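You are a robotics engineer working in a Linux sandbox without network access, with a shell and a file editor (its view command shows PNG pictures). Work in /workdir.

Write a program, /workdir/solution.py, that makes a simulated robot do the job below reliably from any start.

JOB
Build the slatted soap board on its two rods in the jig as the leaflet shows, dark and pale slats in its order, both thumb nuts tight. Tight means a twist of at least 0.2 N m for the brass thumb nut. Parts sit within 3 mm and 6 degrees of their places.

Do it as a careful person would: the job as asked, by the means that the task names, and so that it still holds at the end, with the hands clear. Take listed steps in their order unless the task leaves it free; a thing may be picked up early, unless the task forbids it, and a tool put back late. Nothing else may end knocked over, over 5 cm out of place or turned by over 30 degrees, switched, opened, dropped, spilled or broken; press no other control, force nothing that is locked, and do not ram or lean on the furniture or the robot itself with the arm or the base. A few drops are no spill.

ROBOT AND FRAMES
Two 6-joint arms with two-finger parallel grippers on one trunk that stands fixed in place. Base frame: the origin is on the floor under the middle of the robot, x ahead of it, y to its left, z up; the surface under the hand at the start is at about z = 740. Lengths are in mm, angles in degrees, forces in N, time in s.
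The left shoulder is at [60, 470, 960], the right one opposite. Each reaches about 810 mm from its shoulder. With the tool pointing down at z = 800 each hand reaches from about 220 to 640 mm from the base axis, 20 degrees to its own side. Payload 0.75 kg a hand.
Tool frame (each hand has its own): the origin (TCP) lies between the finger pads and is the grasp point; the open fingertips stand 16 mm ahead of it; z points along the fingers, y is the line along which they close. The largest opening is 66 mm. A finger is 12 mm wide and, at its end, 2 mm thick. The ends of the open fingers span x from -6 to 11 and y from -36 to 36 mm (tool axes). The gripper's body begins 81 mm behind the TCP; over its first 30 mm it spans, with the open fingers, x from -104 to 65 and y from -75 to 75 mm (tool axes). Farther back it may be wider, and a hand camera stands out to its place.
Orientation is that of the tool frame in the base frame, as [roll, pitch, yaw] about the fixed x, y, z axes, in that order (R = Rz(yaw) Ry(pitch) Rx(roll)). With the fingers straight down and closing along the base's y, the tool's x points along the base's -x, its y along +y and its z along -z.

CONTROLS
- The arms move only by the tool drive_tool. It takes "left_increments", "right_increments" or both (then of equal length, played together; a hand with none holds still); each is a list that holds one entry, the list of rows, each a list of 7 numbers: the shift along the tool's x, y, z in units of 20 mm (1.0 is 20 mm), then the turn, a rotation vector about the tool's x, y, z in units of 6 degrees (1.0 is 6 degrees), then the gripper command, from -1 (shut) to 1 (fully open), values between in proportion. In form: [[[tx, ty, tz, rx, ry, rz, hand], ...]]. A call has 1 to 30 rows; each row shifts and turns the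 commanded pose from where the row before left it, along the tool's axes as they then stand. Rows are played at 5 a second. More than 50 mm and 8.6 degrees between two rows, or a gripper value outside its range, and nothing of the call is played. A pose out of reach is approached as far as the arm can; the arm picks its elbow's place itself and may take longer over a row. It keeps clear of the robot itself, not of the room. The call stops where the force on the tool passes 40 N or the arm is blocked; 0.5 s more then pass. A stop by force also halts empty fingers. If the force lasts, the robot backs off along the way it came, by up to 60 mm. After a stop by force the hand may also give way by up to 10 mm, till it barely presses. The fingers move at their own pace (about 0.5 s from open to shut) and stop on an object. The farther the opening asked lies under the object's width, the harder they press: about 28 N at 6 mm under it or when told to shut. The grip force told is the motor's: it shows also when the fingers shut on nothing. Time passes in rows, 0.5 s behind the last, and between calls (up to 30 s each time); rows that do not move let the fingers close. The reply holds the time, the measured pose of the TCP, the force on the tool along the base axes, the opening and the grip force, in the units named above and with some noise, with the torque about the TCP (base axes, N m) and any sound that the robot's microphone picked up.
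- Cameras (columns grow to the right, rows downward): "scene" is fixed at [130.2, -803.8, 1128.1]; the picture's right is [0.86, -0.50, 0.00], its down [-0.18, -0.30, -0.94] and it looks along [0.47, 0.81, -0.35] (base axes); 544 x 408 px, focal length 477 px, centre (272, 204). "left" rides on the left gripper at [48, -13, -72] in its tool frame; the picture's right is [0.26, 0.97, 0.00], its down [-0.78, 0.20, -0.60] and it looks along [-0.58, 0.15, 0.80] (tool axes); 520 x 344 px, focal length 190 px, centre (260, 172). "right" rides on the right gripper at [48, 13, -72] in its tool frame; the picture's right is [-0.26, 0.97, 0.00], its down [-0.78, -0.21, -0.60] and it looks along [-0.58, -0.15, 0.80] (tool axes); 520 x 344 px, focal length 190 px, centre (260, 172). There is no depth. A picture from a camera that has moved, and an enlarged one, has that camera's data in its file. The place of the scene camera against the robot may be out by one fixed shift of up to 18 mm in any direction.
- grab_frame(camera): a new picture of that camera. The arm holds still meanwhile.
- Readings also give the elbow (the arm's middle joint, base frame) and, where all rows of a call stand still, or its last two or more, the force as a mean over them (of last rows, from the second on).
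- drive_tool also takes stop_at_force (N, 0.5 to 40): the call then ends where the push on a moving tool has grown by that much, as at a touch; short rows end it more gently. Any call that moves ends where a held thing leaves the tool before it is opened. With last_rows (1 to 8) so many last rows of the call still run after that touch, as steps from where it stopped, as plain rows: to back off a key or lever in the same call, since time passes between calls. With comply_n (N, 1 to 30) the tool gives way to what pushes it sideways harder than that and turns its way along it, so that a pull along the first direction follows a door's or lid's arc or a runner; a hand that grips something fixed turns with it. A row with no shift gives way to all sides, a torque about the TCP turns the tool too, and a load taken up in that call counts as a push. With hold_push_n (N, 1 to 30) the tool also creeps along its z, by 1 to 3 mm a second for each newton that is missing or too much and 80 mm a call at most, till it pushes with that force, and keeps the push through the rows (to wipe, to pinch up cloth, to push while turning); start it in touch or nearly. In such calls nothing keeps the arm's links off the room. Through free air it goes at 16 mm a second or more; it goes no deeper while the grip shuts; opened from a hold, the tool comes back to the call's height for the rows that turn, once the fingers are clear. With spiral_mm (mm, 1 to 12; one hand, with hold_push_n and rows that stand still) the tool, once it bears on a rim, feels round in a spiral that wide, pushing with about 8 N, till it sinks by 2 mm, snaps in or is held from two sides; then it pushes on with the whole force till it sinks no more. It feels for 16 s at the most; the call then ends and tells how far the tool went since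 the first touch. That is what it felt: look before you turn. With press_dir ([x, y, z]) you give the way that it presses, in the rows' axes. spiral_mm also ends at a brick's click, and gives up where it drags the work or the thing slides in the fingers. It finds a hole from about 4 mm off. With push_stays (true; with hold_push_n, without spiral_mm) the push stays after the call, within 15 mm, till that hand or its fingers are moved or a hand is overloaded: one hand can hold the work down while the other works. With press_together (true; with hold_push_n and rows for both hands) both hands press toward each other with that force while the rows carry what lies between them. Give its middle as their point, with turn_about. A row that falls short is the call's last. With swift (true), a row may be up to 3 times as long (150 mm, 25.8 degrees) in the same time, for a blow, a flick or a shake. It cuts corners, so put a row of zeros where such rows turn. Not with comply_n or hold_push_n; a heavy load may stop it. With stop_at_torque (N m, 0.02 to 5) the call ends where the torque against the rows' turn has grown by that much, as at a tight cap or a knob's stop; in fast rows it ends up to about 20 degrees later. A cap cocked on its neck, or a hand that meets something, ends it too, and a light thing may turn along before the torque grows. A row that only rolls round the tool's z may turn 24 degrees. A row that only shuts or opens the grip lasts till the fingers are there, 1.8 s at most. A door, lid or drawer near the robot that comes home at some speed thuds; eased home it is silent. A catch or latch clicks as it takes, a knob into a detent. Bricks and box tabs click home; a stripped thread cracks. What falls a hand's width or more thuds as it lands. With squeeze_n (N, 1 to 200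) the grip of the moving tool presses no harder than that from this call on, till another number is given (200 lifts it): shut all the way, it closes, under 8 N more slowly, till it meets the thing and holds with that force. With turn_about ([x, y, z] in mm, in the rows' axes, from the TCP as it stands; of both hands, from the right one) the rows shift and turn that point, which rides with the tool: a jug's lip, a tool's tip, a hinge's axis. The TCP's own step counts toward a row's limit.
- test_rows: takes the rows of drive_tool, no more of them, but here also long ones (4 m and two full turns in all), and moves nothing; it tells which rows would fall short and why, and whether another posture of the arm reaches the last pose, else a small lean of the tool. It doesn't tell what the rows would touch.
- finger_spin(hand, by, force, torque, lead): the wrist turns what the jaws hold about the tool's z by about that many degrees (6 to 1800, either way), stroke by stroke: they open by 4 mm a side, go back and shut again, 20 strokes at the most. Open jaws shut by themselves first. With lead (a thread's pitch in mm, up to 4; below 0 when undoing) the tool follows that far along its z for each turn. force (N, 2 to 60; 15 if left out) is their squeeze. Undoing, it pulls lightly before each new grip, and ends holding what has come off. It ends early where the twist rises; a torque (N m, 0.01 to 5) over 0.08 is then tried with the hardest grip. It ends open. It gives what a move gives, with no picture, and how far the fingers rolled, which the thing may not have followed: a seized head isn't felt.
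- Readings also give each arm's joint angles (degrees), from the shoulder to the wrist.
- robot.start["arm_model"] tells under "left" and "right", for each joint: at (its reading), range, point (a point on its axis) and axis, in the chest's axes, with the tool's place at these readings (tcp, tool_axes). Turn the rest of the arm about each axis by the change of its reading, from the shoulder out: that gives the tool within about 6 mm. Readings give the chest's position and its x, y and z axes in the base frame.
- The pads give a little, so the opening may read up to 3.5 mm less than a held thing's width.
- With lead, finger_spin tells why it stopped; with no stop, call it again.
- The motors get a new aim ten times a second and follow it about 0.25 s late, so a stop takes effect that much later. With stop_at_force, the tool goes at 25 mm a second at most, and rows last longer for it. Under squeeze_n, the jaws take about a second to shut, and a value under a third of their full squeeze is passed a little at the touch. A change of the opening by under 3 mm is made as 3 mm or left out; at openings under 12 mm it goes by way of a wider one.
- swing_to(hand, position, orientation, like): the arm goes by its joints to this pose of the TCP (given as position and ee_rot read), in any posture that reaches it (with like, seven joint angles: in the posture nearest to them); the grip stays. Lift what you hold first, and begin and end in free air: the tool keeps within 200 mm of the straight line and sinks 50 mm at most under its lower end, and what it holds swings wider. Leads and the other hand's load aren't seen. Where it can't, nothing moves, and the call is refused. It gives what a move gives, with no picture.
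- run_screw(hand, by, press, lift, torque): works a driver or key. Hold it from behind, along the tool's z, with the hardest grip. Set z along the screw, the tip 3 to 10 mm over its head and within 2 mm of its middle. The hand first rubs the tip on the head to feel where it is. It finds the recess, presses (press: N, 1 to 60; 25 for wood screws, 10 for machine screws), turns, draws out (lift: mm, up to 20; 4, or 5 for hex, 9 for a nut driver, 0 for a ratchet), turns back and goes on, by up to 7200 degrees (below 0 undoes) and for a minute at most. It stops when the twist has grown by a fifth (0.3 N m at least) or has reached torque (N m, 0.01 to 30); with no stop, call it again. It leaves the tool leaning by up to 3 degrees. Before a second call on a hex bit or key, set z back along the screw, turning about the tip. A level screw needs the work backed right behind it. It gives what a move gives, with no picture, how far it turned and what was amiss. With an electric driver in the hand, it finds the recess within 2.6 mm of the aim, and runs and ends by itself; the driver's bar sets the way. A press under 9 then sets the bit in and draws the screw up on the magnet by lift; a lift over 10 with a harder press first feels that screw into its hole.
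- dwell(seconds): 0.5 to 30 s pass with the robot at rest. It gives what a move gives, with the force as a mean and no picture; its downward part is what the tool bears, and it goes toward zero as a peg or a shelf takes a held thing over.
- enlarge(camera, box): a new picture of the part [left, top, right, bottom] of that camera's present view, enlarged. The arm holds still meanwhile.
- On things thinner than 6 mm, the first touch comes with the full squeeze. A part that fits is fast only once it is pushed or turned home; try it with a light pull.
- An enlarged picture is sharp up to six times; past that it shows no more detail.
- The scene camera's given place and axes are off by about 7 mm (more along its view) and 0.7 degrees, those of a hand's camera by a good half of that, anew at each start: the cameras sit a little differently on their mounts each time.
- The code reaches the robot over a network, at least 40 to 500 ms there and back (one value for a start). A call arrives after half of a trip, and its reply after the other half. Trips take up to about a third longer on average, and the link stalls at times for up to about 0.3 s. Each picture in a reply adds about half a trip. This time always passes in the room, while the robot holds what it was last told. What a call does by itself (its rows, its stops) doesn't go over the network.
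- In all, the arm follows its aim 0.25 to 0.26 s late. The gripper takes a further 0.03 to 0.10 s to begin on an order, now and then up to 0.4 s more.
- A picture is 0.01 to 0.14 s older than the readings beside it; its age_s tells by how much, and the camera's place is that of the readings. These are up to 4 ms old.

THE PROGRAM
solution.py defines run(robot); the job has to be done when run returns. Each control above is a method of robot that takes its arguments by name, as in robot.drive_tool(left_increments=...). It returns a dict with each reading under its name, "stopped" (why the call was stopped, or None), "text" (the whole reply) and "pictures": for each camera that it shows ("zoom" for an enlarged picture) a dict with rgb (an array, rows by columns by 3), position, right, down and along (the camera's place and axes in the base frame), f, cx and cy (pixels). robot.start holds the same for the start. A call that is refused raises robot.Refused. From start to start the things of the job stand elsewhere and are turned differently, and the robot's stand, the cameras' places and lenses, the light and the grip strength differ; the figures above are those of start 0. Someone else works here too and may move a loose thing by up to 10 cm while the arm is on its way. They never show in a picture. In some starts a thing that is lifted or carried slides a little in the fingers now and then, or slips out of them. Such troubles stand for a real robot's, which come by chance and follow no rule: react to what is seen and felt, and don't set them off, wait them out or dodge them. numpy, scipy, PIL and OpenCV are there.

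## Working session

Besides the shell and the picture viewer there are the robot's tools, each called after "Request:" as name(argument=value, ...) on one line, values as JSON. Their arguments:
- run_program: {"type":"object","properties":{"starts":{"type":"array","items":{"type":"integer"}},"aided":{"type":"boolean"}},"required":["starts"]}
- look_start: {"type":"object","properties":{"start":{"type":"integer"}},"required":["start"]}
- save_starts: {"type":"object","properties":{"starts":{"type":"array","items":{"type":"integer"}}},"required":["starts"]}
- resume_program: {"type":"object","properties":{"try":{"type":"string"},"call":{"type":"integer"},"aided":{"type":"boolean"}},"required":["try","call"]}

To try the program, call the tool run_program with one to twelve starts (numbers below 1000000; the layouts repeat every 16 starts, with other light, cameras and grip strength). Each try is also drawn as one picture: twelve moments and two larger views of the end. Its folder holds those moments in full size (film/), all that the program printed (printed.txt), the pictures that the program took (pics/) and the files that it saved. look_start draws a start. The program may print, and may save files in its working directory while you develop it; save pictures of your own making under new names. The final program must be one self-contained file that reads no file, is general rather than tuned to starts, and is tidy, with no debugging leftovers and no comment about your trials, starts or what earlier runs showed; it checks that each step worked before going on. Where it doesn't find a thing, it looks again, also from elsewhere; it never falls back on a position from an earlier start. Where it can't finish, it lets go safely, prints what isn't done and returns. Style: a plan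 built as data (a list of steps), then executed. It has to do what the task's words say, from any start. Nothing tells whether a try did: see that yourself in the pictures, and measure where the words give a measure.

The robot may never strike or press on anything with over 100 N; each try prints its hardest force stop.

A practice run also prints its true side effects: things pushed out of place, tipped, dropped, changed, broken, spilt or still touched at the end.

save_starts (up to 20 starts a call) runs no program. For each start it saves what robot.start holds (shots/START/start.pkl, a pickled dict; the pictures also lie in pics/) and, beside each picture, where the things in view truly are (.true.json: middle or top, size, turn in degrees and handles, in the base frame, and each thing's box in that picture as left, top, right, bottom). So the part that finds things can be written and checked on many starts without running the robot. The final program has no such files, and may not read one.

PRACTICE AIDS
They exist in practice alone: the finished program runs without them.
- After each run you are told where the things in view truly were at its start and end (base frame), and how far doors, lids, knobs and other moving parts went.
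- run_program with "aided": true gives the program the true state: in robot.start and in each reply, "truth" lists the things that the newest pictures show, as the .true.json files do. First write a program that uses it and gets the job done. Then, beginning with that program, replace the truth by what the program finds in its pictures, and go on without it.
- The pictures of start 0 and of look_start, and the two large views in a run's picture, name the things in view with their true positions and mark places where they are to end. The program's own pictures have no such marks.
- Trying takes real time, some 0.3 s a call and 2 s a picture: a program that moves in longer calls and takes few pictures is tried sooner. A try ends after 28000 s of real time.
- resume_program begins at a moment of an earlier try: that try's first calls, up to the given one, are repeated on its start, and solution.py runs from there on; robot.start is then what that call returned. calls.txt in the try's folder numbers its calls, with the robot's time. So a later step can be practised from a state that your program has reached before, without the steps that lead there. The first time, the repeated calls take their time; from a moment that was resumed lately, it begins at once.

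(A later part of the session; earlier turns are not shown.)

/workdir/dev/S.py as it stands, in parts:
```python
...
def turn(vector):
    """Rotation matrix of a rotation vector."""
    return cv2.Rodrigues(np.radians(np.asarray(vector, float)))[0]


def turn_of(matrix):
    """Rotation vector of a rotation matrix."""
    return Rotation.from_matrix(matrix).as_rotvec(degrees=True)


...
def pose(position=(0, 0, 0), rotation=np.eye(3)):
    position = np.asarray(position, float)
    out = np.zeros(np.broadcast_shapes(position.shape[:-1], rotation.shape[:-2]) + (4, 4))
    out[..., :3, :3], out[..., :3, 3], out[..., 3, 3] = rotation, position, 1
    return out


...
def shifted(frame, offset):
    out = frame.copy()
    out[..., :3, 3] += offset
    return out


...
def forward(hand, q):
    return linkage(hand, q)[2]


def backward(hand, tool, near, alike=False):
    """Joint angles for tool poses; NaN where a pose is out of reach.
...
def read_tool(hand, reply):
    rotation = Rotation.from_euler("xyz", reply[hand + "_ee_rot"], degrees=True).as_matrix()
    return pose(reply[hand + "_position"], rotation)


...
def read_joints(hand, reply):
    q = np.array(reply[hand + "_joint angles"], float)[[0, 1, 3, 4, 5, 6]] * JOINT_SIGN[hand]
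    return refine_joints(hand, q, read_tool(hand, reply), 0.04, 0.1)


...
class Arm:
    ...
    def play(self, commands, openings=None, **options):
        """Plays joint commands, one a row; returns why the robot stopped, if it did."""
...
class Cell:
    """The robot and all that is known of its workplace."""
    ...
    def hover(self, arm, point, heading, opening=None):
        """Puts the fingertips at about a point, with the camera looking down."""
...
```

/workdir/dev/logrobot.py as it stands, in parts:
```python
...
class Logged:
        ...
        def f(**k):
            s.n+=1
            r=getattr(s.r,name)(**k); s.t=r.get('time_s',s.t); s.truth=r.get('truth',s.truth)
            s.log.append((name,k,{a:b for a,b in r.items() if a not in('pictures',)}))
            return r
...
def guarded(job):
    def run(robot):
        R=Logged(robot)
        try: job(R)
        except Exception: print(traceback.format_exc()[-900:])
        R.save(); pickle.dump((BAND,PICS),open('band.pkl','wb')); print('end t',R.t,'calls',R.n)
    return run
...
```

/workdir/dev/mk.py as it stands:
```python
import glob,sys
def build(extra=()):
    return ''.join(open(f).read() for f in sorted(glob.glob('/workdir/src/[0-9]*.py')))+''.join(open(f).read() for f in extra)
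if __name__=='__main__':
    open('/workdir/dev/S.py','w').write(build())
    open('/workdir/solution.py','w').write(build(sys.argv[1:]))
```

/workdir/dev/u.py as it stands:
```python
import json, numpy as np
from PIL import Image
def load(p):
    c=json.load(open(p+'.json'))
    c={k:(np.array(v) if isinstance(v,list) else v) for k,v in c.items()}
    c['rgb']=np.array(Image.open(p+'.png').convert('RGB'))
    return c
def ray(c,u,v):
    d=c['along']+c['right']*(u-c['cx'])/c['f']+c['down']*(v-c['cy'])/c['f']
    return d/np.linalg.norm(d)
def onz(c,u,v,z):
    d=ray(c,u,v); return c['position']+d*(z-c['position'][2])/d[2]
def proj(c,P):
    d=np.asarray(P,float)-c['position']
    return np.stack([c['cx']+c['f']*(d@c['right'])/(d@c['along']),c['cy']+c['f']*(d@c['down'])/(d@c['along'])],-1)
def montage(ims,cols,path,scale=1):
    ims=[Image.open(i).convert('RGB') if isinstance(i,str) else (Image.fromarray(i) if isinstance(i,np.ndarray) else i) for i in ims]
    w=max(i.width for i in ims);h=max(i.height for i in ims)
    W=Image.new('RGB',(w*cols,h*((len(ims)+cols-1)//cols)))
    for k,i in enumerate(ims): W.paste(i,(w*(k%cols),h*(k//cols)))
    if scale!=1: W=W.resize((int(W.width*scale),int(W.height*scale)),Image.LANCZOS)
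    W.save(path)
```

View /workdir/dev/m.png

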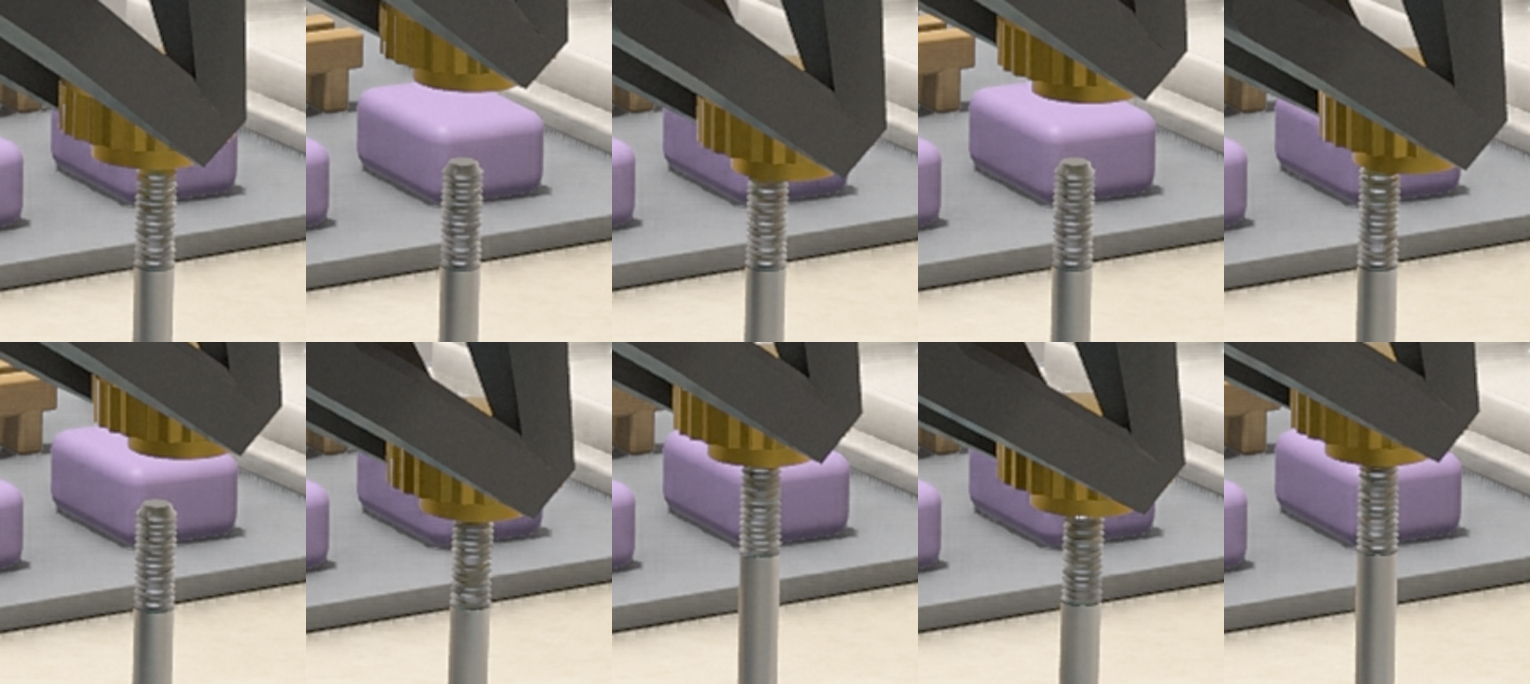

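```bash
cd /workdir/dev; cat q1.py; cat > e6.py <<'E'

def job(R):
    c=Cell(R); arm=c.arms['right']
    c.hover(arm,np.array([0,-150,940.]),0)
    def step(d,n=1,rest=1):
        T=forward('right',arm.command); T2=shifted(T,np.array(d,float))
        q=backward('right',T2,arm.command,True)
        arm.play(list(np.linspace(arm.command,q,n+1)[1:])+[q]*rest)
        print(d,(forward('right',arm.q)-T2)[:3,3].round(1),(arm.q-arm.command).round(2))
    for k in range(2): step([0,0,0])
    for k in range(5): step([0,0,-1])
    for k in range(5): step([0,1,0])
    for k in range(4):
        step([0,0,10],2); step([0,0,-10],2)
    for k in range(4): step([0,0,0.01])
    for k in range(3):
        step([0,0,10],6); step([0,0,-10],6)
run=guarded(job)
E
python3 mk.py logrobot.py e6.py
```

```text
from S import *
import pickle,glob
np.set_printoptions(precision=2,suppress=True,linewidth=200,floatmode='fixed',sign=' ')
L,N=pickle.load(open('../runs/008_start3/log.pkl','rb')); cmd=None; D=[]
for name,a,r in L:
    if name=='swing_to' and a['hand']=='right': cmd=pose(a['position'],Rotation.from_euler('xyz',a['orientation'],degrees=True).as_matrix())
    elif name=='drive_tool' and 'right_increments' in a:
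        for row in np.array(a['right_increments'][0]): cmd=cmd@pose(row[:3]*20,turn(row[3:6]*6))
    else: continue
    D.append((cmd.copy(),read_joints('right',r),read_tool('right',r),np.array(r['right_joint angles'])[[0,1,3,4,5,6]],r))
D=D[-45:]
def res(f): 
    e=np.array([q-backward('right',f(c),q) for c,q,*_ in D]); return e.std(0)
print('none',res(lambda c:c))
for s in (.2,.25,.5,1,2):
    print('euler',s,res(lambda c:pose(c[:3,3],Rotation.from_euler('xyz',np.round(Rotation.from_matrix(c[:3,:3]).as_euler('xyz',degrees=True)/s)*s,degrees=True).as_matrix())))
print('quat',res(lambda c:pose(c[:3,3],Rotation.from_quat(np.round(Rotation.from_matrix(c[:3,:3]).as_quat(),2)).as_matrix())))
for c,q,T,raw,r in D[:30]:
    d=inverse(c)@T; print('dp',T[:3,3]-c[:3,3],'dr',turn_of(d[:3,:3]),'c',backward('right',c,q),'raw',raw,'raw-q',raw-q)
print(D[0][4]['text'])
```

Request:
run_program(starts=[0])

```text
start 0: the program ran to its end; ended at 48 s after 32 calls; force stops 0; side effects: none; picture: runs/013_start0/film.png
truly, at the start (base frame, mm): slat spacer middle [566.0, -183.0, 753.0], turned -103.0 degrees; slat spacer middle [631.0, -432.0, 753.0], turned -103.0 degrees; pale ash slat middle [498.0, 193.0, 757.0], turned 0.0 degrees; slat spacer middle [414.0, -408.0, 753.0], turned 113.0 degrees; slat spacer middle [647.0, -240.0, 753.0], turned -4.0 degrees; dark teak slat middle [498.0, 85.0, 757.0], turned 0.0 degrees; slat spacer middle [329.0, -202.0, 749.0], turned 120.0 degrees; slat spacer middle [651.0, -345.0, 753.0], turned 11.0 degrees; dark teak slat middle [571.0, 348.0, 749.0], turned 1.0 degrees; slat spacer middle [501.0, -290.0, 753.0], turned -94.0 degrees; slat spacer middle [540.0, -399.0, 753.0], turned -97.0 degrees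; pale ash slat middle [498.0, 247.0, 757.0], turned 0.0 degrees; slat spacer middle [577.0, -373.0, 753.0], turned 122.0 degrees; slat spacer middle [628.0, -128.0, 753.0], turned -8.0 degrees; dark teak slat middle [498.0, 139.0, 757.0], turned 0.0 degrees; steel hanging handle middle [421.0, -127.0, 763.0], turned 114.0 degrees
truly, at the end (base frame, mm): slat spacer middle [566.0, -183.0, 753.0], turned -103.0 degrees; slat spacer middle [631.0, -432.0, 753.0], turned -103.0 degrees; pale ash slat middle [498.0, 193.0, 757.0], turned 0.0 degrees; slat spacer middle [414.0, -408.0, 753.0], turned 113.0 degrees; slat spacer middle [647.0, -240.0, 753.0], turned -4.0 degrees; dark teak slat middle [498.0, 85.0, 757.0], turned 0.0 degrees; slat spacer middle [329.0, -202.0, 749.0], turned 120.0 degrees; slat spacer middle [651.0, -345.0, 753.0], turned 11.0 degrees; dark teak slat middle [571.0, 348.0, 749.0], turned 1.0 degrees; slat spacer middle [501.0, -290.0, 753.0], turned -94.0 degrees; slat spacer middle [540.0, -399.0, 753.0], turned -97.0 degrees; pale ash slat middle [498.0, 247.0, 757.0], turned 0.0 degrees; slat spacer middle [577.0, -373.0, 753.0], turned 122.0 degrees; slat spacer middle [628.0, -128.0, 753.0], turned -8.0 degrees; dark teak slat middle [498.0, 139.0, 757.0], turned 0.0 degrees; steel hanging handle middle [421.0, -127.0, 763.0], turned 114.0 degrees
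[0, 0, 0] [ -2.5  -0.2 -11.8] [ 0.05  0.99  0.38  0.51  0.04 -0.45]
[0, 0, 0] [ -2.4  -0.2 -11.7] [ 0.04  0.99  0.36  0.52  0.06 -0.47]
[0, 0, -1] [ -2.4  -0.2 -10.7] [ 0.04  0.92  0.26  0.64  0.2  -0.63]
[0, 0, -1] [-2.4 -0.3 -9.7] [ 0.03  0.84  0.17  0.77  0.34 -0.8 ]
[0, 0, -1] [-2.1 -0.1 -8.5] [ 0.06  0.76  0.11  0.65  0.35 -0.72]
[0, 0, -1] [-1.7 -0.1 -7.4] [ 0.    0.67  0.05  0.75  0.3  -0.88]
[0, 0, -1] [-1.4 -0.  -6.4] [-0.03  0.59  0.01  0.82  0.25 -1.  ]
[0, 1, 0] [-1.5 -1.1 -6.6] [-0.15  0.49  0.19  0.84  0.12 -1.09]
[0, 1, 0] [-1.4 -2.2 -6.6] [-0.24  0.43  0.28  0.77  0.13 -0.94]
[0, 1, 0] [-1.6 -2.9 -6.7] [-0.31  0.31  0.51  0.68 -0.07 -0.8 ]
[0, 1, 0] [-2.  -2.8 -6.6] [-0.28  0.26  0.57  0.67 -0.06 -0.77]
[0, 1, 0] [-2.4 -2.9 -6.6] [-0.29  0.16  0.71  0.7  -0.18 -0.77]
[0, 0, 10] [ -3.4  -3.5 -14.9] [-0.2   0.89  1.07  0.26 -0.24 -0.19]
[0, 0, -10] [-1.  -2.2 -4.3] [-0.1   0.25  0.29 -0.01  0.2   0.  ]
[0, 0, 10] [ -2.5  -2.7 -13.9] [-0.08  1.01  0.77 -0.08 -0.04  0.2 ]
[0, 0, -10] [-0.5 -1.8 -3.2] [-0.1   0.27  0.02  0.19  0.41 -0.23]
[0, 0, 10] [ -2.3  -2.7 -13.5] [-0.1   1.    0.71 -0.   -0.01  0.19]
[0, 0, -10] [-0.5 -1.7 -4.2] [-0.09  0.38  0.03  0.17  0.36 -0.17]
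[0, 0, 10] [ -2.2  -2.6 -14.2] [-0.1   1.11  0.65  0.03  0.03  0.1 ]
[0, 0, -10] [ 0.3 -1.2 -2.8] [-0.08  0.43 -0.3   0.25  0.59 -0.25]
[0, 0, 0.01] [ 0.2 -1.2 -3.1] [-0.1   0.44 -0.28  0.37  0.57 -0.42]
[0, 0, 0.01] [-0.  -1.1 -3.2] [-0.07  0.43 -0.25  0.35  0.56 -0.38]
[0, 0, 0.01] [-0.1 -1.1 -3.5] [-0.07  0.44 -0.21  0.32  0.52 -0.34]
[0, 0, 0.01] [-0.4 -1.3 -4.1] [-0.08  0.45 -0.14  0.39  0.52 -0.38]
[0, 0, 10] [ -2.4  -2.4 -15.1] [-0.1   1.17  0.71  0.09 -0.06  0.01]
[0, 0, -10] [-0.2 -1.3 -4.3] [-0.08  0.47 -0.08  0.2   0.39 -0.2 ]
[0, 0, 10] [ -2.7  -2.5 -15.4] [-0.07  1.16  0.79  0.01 -0.07  0.04]
[0, 0, -10] [-0.7 -1.3 -4.6] [-0.05  0.46 -0.05  0.28  0.47 -0.31]
[0, 0, 10] [ -3.   -2.7 -16.4] [-0.06  1.18  0.96 -0.14 -0.21  0.38]
[0, 0, -10] [-0.6 -1.5 -4.9] [-0.07  0.47 -0.01  0.23  0.41 -0.27]
end t 48.0 calls 32
```

Request:
save_starts(starts=[16,33,50,67,1000,20001,300002,765432])

```text
shots/16: start.pkl, pics/000_scene.true.json, pics/000_right.true.json, pics/000_left.true.json
shots/33: start.pkl, pics/000_scene.true.json, pics/000_right.true.json, pics/000_left.true.json
shots/50: start.pkl, pics/000_scene.true.json, pics/000_right.true.json, pics/000_left.true.json
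shots/67: start.pkl, pics/000_scene.true.json, pics/000_right.true.json, pics/000_left.true.json
shots/1000: start.pkl, pics/000_scene.true.json, pics/000_right.true.json, pics/000_left.true.json
shots/20001: start.pkl, pics/000_scene.true.json, pics/000_right.true.json, pics/000_left.true.json
shots/300002: start.pkl, pics/000_scene.true.json, pics/000_right.true.json, pics/000_left.true.json
shots/765432: start.pkl, pics/000_scene.true.json, pics/000_right.true.json, pics/000_left.true.json
```

```bash
cd /workdir/dev; cat > q2.py <<'E'
from S import *
import pickle,glob
np.set_printoptions(precision=2,suppress=True,linewidth=200,floatmode='fixed',sign=' ')
B,P=pickle.load(open('../runs/012_start0/band.pkl','rb'))
pq=None
for hand,goal,way,q,cmd,load in B:
    print(hand[0],'way',way.astype(int),'moved',q-pq if pq is not None else '','q-cmd',q-cmd,'miss',(forward(hand,q)-forward(hand,goal))[:3,3].round(1)); pq=q
print(goal)
E
python3 q2.py; python3 - <<'E'
import sys; sys.path.insert(0,'/workdir/dev')
from u import *
import cv2
ims=[]
for n in [16,33,50,67,1000,20001,300002,765432]:
    im=load(f'/workdir/shots/{n}/pics/000_scene')['rgb'][50:300,330:544]
    ims.append(cv2.resize(im,None,fx=1.8,fy=1.8,interpolation=cv2.INTER_CUBIC))
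montage(ims,4,'/workdir/dev/m.png')
E
```

```text
r way [-1  1 -1  1  1 -1] moved  q-cmd [ 0.09  0.62  0.42  0.55  0.32 -0.51] miss [-0.70  0.60 -2.20]
r way [-1 -1  1 -1 -1  1] moved [-0.00 -0.07  0.38 -0.96 -0.68  1.15] q-cmd [ 0.12  1.94  0.20  0.02 -0.11  0.17] miss [ 0.10  0.40 -2.20]
r way [-1 -1 -1  1  1 -1] moved [-0.01 -0.26  0.08  0.38  0.28 -0.38] q-cmd [ 0.13  1.83  0.80  0.16  0.09  0.06] miss [-1.00 -0.30 -1.10]
r way [-1  0 -1  0  0 -1] moved [-0.00 -0.03  0.03 -0.07 -0.23  0.14] q-cmd [ 0.15  1.10  0.93  0.12 -0.15  0.28] miss [-0.70  0.20 -0.60]
r way [-1 -1  1 -1 -1  1] moved [-0.50 -0.68  1.80 -3.14 -2.29  2.57] q-cmd [ 0.02  2.07 -0.34  0.44  0.39 -0.22] miss [ 2.10  0.20  1.10]
r way [ 1 -1  1 -1 -1  1] moved [ 0.15 -0.24  0.78 -0.28 -0.24  0.51] q-cmd [-0.09  1.95  0.16  0.26  0.32  0.19] miss [-1.00 -0.50 -1.30]
r way [-1  0 -1  1 -1 -1] moved [-0.07 -0.02 -0.06 -0.00 -0.39 -0.29] q-cmd [ 0.08  1.24  0.79  0.14 -0.03  0.14] miss [ 0.00  0.30 -0.20]
r way [ 1  1 -1 -1 -1  1] moved [ 0.16  0.11 -0.40 -1.06  0.13  0.81] q-cmd [-0.17  0.21  0.74  0.52  0.50 -0.51] miss [-0.40 -1.20  2.70]
r way [ 1  1  0 -1 -1  1] moved [ 0.30  0.32 -0.05 -0.19 -0.22  0.47] q-cmd [ 0.11  0.31  0.39  0.43  0.41 -0.26] miss [-1.30  1.80  0.50]
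r way [-1  1  0 -1 -1  1] moved [-0.42 -0.04  0.09  0.16 -0.33 -0.14] q-cmd [-0.01  0.24  0.47  0.62  0.13 -0.42] miss [ 0.60 -0.70  0.60]
r way [ 1  1 -1 -1  1  1] moved [ 0.15  0.22 -0.36 -0.31 -0.00  0.05] q-cmd [-0.11  0.43  0.43  0.39  0.03 -0.44] miss [ 1.60  1.30  1.20]
r way [ 1  0  1 -1 -1  1] moved [ 0.45 -0.52  1.44 -1.02 -0.42  1.49] q-cmd [-0.13  0.96  0.51  0.44 -0.12 -0.43] miss [-1.70 -1.00 -2.20]
r way [ 0  1 -1  0  1  1] moved [ 0.00  0.07 -0.36 -0.38  0.07  0.70] q-cmd [-0.06  0.30  0.97 -0.01 -0.22  0.25] miss [ 0.10 -0.40 -0.20]
r way [-1 -1  1 -1 -1  1] moved [ 0.34 -0.23  1.07 -3.20 -1.08  2.59] q-cmd [ 0.31  1.92  0.26 -0.27  0.07  0.33] miss [-0.30  1.30 -0.50]
r way [-1 -1  0  1 -1 -1] moved [-0.05 -0.01  0.00  0.22  0.08  0.14] q-cmd [ 0.39  1.98  0.53 -0.52  0.19  0.83] miss [-0.40  0.80 -0.70]
r way [-1 -1  0  1 -1 -1] moved [-0.08 -0.05  0.08  0.98 -0.14 -1.43] q-cmd [ 0.39  1.98  0.60  0.20  0.11 -0.31] miss [-1.40  1.10 -1.50]
r way [-1 -1 -1 -1  0  1] moved [ 0.01  0.03 -0.06 -0.99  0.01  1.54] q-cmd [ 0.45  2.04  0.83 -0.42  0.09  0.69] miss [ 0.00  0.60 -0.40]
[  38.59   18.05   99.79  -40.24   30.14 -124.78]
```

View /workdir/dev/m.png

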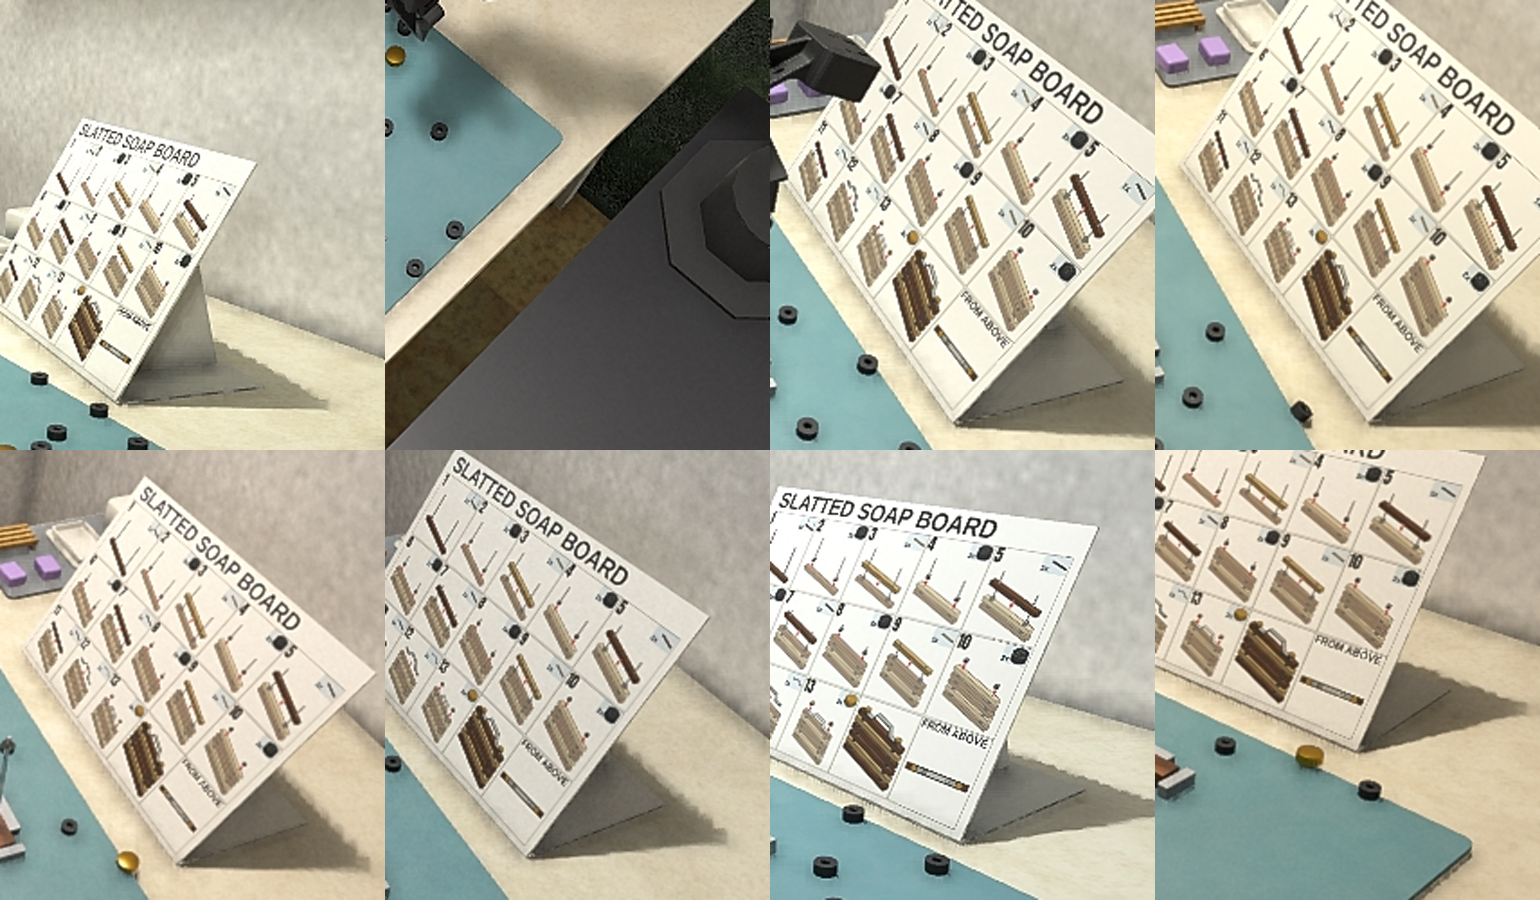

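```bash
cd /workdir/dev; cat > e6.py <<'E'

def job(R):
    np.set_printoptions(precision=2,suppress=True,linewidth=200,floatmode='fixed',sign=' ')
    c=Cell(R); arm=c.arms['right']
    c.hover(arm,np.array([0,-150,940.]),0); print(arm.q)
    for j,size in ((5,.5),(3,.5),(2,.4),(1,.5)):
        for s in (1,1,1,1,1,-1,-1,-1,-1,-1):
            q0=arm.q.copy(); cmd=arm.command.copy(); cmd[j]+=s*size
            arm.play([cmd]*3); print(j,s,'dq',arm.q-q0,'res',arm.q-cmd)
run=guarded(job)
E
python3 mk.py logrobot.py e6.py
```

```text
(no output)
```

Request:
run_program(starts=[0])

```text
start 0: the program ran to its end; ended at 60 s after 42 calls; force stops 0; side effects: none; picture: runs/015_start0/film.png
truly, at the start (base frame, mm): slat spacer middle [566.0, -183.0, 753.0], turned -103.0 degrees; slat spacer middle [631.0, -432.0, 753.0], turned -103.0 degrees; pale ash slat middle [498.0, 193.0, 757.0], turned 0.0 degrees; slat spacer middle [414.0, -408.0, 753.0], turned 113.0 degrees; slat spacer middle [647.0, -240.0, 753.0], turned -4.0 degrees; dark teak slat middle [498.0, 85.0, 757.0], turned 0.0 degrees; slat spacer middle [329.0, -202.0, 749.0], turned 120.0 degrees; slat spacer middle [651.0, -345.0, 753.0], turned 11.0 degrees; dark teak slat middle [571.0, 348.0, 749.0], turned 1.0 degrees; slat spacer middle [501.0, -290.0, 753.0], turned -94.0 degrees; slat spacer middle [540.0, -399.0, 753.0], turned -97.0 degrees; pale ash slat middle [498.0, 247.0, 757.0], turned 0.0 degrees; slat spacer middle [577.0, -373.0, 753.0], turned 122.0 degrees; slat spacer middle [628.0, -128.0, 753.0], turned -8.0 degrees; dark teak slat middle [498.0, 139.0, 757.0], turned 0.0 degrees; steel hanging handle middle [421.0, -127.0, 763.0], turned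 114.0 degrees
truly, at the end (base frame, mm): slat spacer middle [566.0, -183.0, 753.0], turned -103.0 degrees; slat spacer middle [631.0, -432.0, 753.0], turned -103.0 degrees; pale ash slat middle [498.0, 193.0, 757.0], turned 0.0 degrees; slat spacer middle [414.0, -408.0, 753.0], turned 113.0 degrees; slat spacer middle [647.0, -240.0, 753.0], turned -4.0 degrees; dark teak slat middle [498.0, 85.0, 757.0], turned 0.0 degrees; slat spacer middle [329.0, -202.0, 749.0], turned 120.0 degrees; slat spacer middle [651.0, -345.0, 753.0], turned 11.0 degrees; dark teak slat middle [571.0, 348.0, 749.0], turned 1.0 degrees; slat spacer middle [501.0, -290.0, 753.0], turned -94.0 degrees; slat spacer middle [540.0, -399.0, 753.0], turned -97.0 degrees; pale ash slat middle [498.0, 247.0, 757.0], turned 0.0 degrees; slat spacer middle [577.0, -373.0, 753.0], turned 122.0 degrees; slat spacer middle [628.0, -128.0, 753.0], turned -8.0 degrees; dark teak slat middle [498.0, 139.0, 757.0], turned 0.0 degrees; steel hanging handle middle [421.0, -127.0, 763.0], turned 114.0 degrees
.90  0.42 -0.09  0.04  0.28]
3 1 dq [ 0.01 -0.05  0.06  0.89 -0.01 -0.23] res [ 0.00  0.86  0.49  0.30  0.03  0.05]
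3 1 dq [ 0.00  0.01  0.01 -0.07 -0.09  0.14] res [ 0.01  0.86  0.49 -0.27 -0.07  0.19]
3 1 dq [-0.02 -0.04  0.06  0.84  0.00 -0.29] res [-0.02  0.82  0.55  0.07 -0.06 -0.10]
3 -1 dq [-0.01  0.05 -0.07 -0.39 -0.03  0.06] res [-0.03  0.87  0.48  0.19 -0.09 -0.04]
3 -1 dq [ 0.04 -0.03  0.02 -0.43  0.04  0.21] res [ 0.01  0.84  0.50  0.26 -0.05  0.17]
3 -1 dq [-0.04  0.03 -0.05 -0.36  0.06 -0.31] res [-0.03  0.87  0.45  0.40  0.01 -0.14]
3 -1 dq [ 0.00 -0.01  0.02 -0.42 -0.02  0.02] res [-0.03  0.86  0.47  0.48 -0.01 -0.12]
3 -1 dq [ 0.03  0.01 -0.07 -0.60  0.31  0.00] res [ 0.00  0.86  0.40  0.38  0.30 -0.11]
2 1 dq [-0.01 -0.03  0.15 -0.11 -0.21  0.28] res [-0.01  0.83  0.15  0.28  0.09  0.17]
2 1 dq [-0.00 -0.02  0.55  0.04 -0.00 -0.45] res [-0.01  0.81  0.29  0.32  0.09 -0.28]
2 1 dq [-0.02 -0.01  0.36  0.04 -0.23 -0.02] res [-0.03  0.80  0.25  0.35 -0.14 -0.30]
2 1 dq [-0.01 -0.02  0.29 -0.06  0.01  0.03] res [-0.04  0.77  0.14  0.29 -0.13 -0.27]
2 1 dq [ 0.04  0.04  0.33 -0.21  0.09  0.14] res [-0.01  0.82  0.07  0.08 -0.03 -0.13]
2 -1 dq [ 0.01 -0.00  0.04 -0.01  0.12  0.02] res [-0.00  0.82  0.52  0.07  0.08 -0.12]
2 -1 dq [-0.00 -0.01 -0.14 -0.02  0.10  0.30] res [-0.00  0.81  0.77  0.05  0.18  0.18]
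2 -1 dq [-0.02 -0.00 -0.42 -0.18 -0.05  0.27] res [-0.02  0.81  0.75 -0.14  0.13  0.45]
2 -1 dq [ 0.01 -0.05 -0.39  0.33  0.16 -0.64] res [-0.01  0.76  0.76  0.20  0.29 -0.19]
2 -1 dq [-0.01 -0.02 -0.11 -0.22 -0.13  0.46] res [-0.02  0.75  1.05 -0.02  0.17  0.28]
1 1 dq [ 0.01  0.03 -0.16  0.42 -0.30 -0.68] res [-0.01  0.28  0.89  0.40 -0.13 -0.41]
1 1 dq [ 0.04  0.56 -0.14 -0.17  0.17  0.20] res [ 0.03  0.34  0.75  0.23  0.04 -0.21]
1 1 dq [-0.02  0.41  0.03 -0.40 -0.12  0.36] res [ 0.02  0.24  0.78 -0.17 -0.08  0.15]
1 1 dq [-0.03  0.41 -0.01  0.42 -0.09 -0.09] res [-0.01  0.15  0.76  0.25 -0.16  0.06]
1 1 dq [ 0.01  0.76 -0.10 -0.38  0.25  0.16] res [-0.00  0.41  0.66 -0.13  0.08  0.22]
1 -1 dq [ 0.01  0.00 -0.07  0.18  0.19  0.07] res [ 0.00  0.91  0.60  0.05  0.27  0.29]
1 -1 dq [-0.00 -0.02  0.03  0.09 -0.45 -0.46] res [-0.00  1.39  0.62  0.13 -0.18 -0.17]
1 -1 dq [ 0.02 -0.16 -0.08  0.24  0.31 -0.19] res [ 0.01  1.74  0.54  0.38  0.14 -0.35]
1 -1 dq [-0.00 -0.52  0.00 -0.19  0.08  0.09] res [ 0.01  1.72  0.54  0.19  0.22 -0.26]
1 -1 dq [-0.04 -0.52 -0.03 -0.06 -0.01  0.04] res [-0.03  1.70  0.52  0.13  0.21 -0.22]
end t 59.5 calls 42
```

```bash
cd /workdir/dev; head -14 ../runs/015_start0/printed.txt; cat > q3.py <<'E'
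from S import *
import pickle,glob
np.set_printoptions(precision=2,suppress=True,linewidth=200,floatmode='fixed',sign=' ')
L,N=pickle.load(open('../runs/015_start0/log.pkl','rb')); cmd=None; D=[]
for name,a,r in L:
    if name=='swing_to' and a['hand']=='right': cmd=pose(a['position'],Rotation.from_euler('xyz',a['orientation'],degrees=True).as_matrix())
    elif name=='drive_tool' and 'right_increments' in a:
        for row in np.array(a['right_increments'][0]): cmd=cmd@pose(row[:3]*20,turn(row[3:6]*6))
    else: continue
    D.append((cmd.copy(),read_joints('right',r),read_tool('right',r)))
D=D[2:]
def res(f): 
    e=np.array([q-backward('right',f(c),q,True) for c,q,*_ in D]); return e.std(0)[3:]
def orth(M):
    u,_,v=np.linalg.svd(M); return u@v
R=Rotation
print('none',res(lambda c:c))
for s in (.005,.01,.02):
  rd=lambda x:np.round(x/s)*s
  print(s,'rotvec',res(lambda c:pose(c[:3,3],R.from_rotvec(rd(R.from_matrix(c[:3,:3]).as_rotvec())).as_matrix())),
   'mat',res(lambda c:pose(c[:3,3],orth(rd(c[:3,:3])))),'quat',res(lambda c:pose(c[:3,3],R.from_quat(rd(R.from_matrix(c[:3,:3]).as_quat())).as_matrix())),
   [ (o,res(lambda c:pose(c[:3,3],R.from_euler(o,rd(R.from_matrix(c[:3,:3]).as_euler(o))).as_matrix()))) for o in('xyz','XYZ')])
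for c,q,T in D[:22]:
    print(R.from_matrix(c[:3,:3]).as_euler('xyz',degrees=True),R.from_matrix(T[:3,:3]).as_euler('xyz',degrees=True),turn_of(T[:3,:3]@c[:3,:3].T),T[:3,3]-c[:3,3])
E
python3 q3.py
```

```text
[  34.00   13.64  101.13  -32.65   37.76 -129.91]
5 1 dq [-0.03 -0.02  0.03 -0.20 -0.46  0.48] res [-0.00  0.97  0.40  0.20  0.01 -0.19]
5 1 dq [ 0.01  0.01 -0.04 -0.01  0.07  0.32] res [ 0.01  0.98  0.36  0.20  0.08 -0.37]
5 1 dq [-0.01 -0.01 -0.01  0.04  0.02  0.59] res [-0.00  0.96  0.36  0.24  0.10 -0.28]
5 1 dq [-0.01 -0.00 -0.01  0.04  0.00  0.59] res [-0.01  0.96  0.35  0.28  0.10 -0.18]
5 1 dq [ 0.00 -0.02  0.06 -0.10 -0.09  0.33] res [-0.01  0.94  0.42  0.18  0.00 -0.35]
5 -1 dq [ 0.02  0.04 -0.09 -0.37  0.20  0.14] res [ 0.01  0.98  0.32 -0.19  0.21  0.29]
5 -1 dq [-0.02 -0.03  0.00  0.59  0.03 -0.89] res [-0.00  0.95  0.32  0.40  0.24 -0.10]
5 -1 dq [-0.02 -0.03  0.03  0.02 -0.05 -0.35] res [-0.02  0.92  0.36  0.42  0.19  0.04]
5 -1 dq [-0.00 -0.01  0.03 -0.02 -0.04 -0.54] res [-0.03  0.91  0.38  0.40  0.15  0.00]
5 -1 dq [ 0.02  0.01 -0.05 -0.33  0.11 -0.13] res [-0.01  0.92  0.33  0.07  0.26  0.37]
3 1 dq [-0.00  0.00  0.01  0.02 -0.05  0.07] res [-0.01  0.93  0.35 -0.40  0.21  0.44]
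3 1 dq [ 0.01 -0.03  0.07  0.81 -0.17 -0.16] res [-0.00  0.90  0.42 -0.09  0.04  0.28]
3 1 dq [ 0.01 -0.05  0.06  0.89 -0.01 -0.23] res [ 0.00  0.86  0.49  0.30  0.03  0.05]
none [ 0.21  0.13  0.24]
0.005 rotvec [ 0.22  0.15  0.25] mat [ 0.27  0.15  0.27] quat [ 0.38  0.27  0.42] [('xyz', array([ 0.30,  0.19,  0.37])), ('XYZ', array([ 0.26,  0.15,  0.28]))]
0.01 rotvec [ 0.46  0.21  0.46] mat [ 0.34  0.21  0.40] quat [ 0.74  0.58  0.78] [('xyz', array([ 0.46,  0.29,  0.55])), ('XYZ', array([ 0.44,  0.21,  0.43]))]
0.02 rotvec [ 0.51  0.33  0.58] mat [ 0.67  0.42  0.66] quat [ 1.70  0.91  1.81] [('xyz', array([ 0.71,  0.52,  0.77])), ('XYZ', array([ 0.71,  0.45,  0.67]))]
[177.87 -38.51   5.37] [177.10 -37.20   5.90] [-0.73  1.24  0.06] [ -1.94  -0.90 -11.41]
[178.27 -38.52   4.73] [177.30 -37.20   5.50] [-0.88  1.25  0.17] [ -1.94  -0.90 -11.31]
[178.67 -38.54   4.09] [177.80 -37.20   4.70] [-0.78  1.28  0.07] [ -1.94  -1.00 -11.21]
[179.07 -38.55   3.45] [178.30 -37.20   3.90] [-0.69  1.30 -0.02] [ -1.94  -1.00 -11.21]
[179.46 -38.55   2.81] [178.50 -37.30   3.60] [-0.83  1.21  0.19] [ -1.94  -1.00 -11.21]
[179.07 -38.55   3.45] [178.10 -37.40   3.80] [-0.83  1.09 -0.25] [ -1.44  -1.60 -10.81]
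[178.67 -38.54   4.09] [178.00 -37.10   4.30] [-0.63  1.39 -0.20] [ -2.24  -1.10 -11.21]
[178.27 -38.52   4.73] [177.80 -37.10   4.70] [-0.49  1.39 -0.32] [ -2.24  -1.20 -11.11]
[177.87 -38.51   5.37] [177.40 -37.10   5.40] [-0.50  1.36 -0.26] [ -2.24  -1.20 -11.11]
[177.47 -38.48   6.01] [176.90 -37.20   5.90] [-0.58  1.23 -0.46] [ -1.84  -1.60 -10.71]
[177.99 -38.27   5.49] [177.00 -37.20   5.80] [-0.88  0.99 -0.30] [ -1.16  -2.11 -10.28]
[178.50 -38.05   4.98] [177.80 -36.90   5.20] [-0.66  1.09 -0.20] [ -1.67  -1.43 -10.66]
[179.01 -37.82   4.46] [178.50 -36.50   4.60] [-0.51  1.29 -0.17] [ -2.49  -1.05 -11.05]
[179.51 -37.59   3.96] [178.60 -36.60   4.50] [-0.80  0.94 -0.01] [ -1.60  -1.48 -10.45]
[-179.99  -37.36    3.46] [179.20 -36.20   4.00] [-0.72  1.12  0.06] [ -2.21  -1.41 -10.75]
[179.51 -37.59   3.96] [178.90 -36.40   4.30] [-0.57  1.16 -0.03] [ -2.00  -1.08 -10.85]
[179.01 -37.82   4.46] [178.60 -36.60   4.50] [-0.42  1.19 -0.21] [ -2.39  -0.85 -10.85]
[178.50 -38.05   4.98] [178.00 -36.70   5.20] [-0.52  1.31 -0.08] [ -2.27  -1.03 -10.96]
[177.99 -38.27   5.49] [177.60 -36.90   5.60] [-0.44  1.33 -0.13] [ -2.46  -0.91 -11.08]
[177.47 -38.48   6.01] [176.80 -37.00   6.20] [-0.69  1.42 -0.22] [ -2.64  -1.50 -11.01]
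[177.24 -38.13   6.16] [177.00 -37.10   6.00] [-0.29  1.01 -0.30] [-1.14 -0.42 -8.66]
[177.00 -37.78   6.30] [176.40 -36.60   6.70] [-0.61  1.12  0.04] [-1.82 -0.83 -9.42]
```

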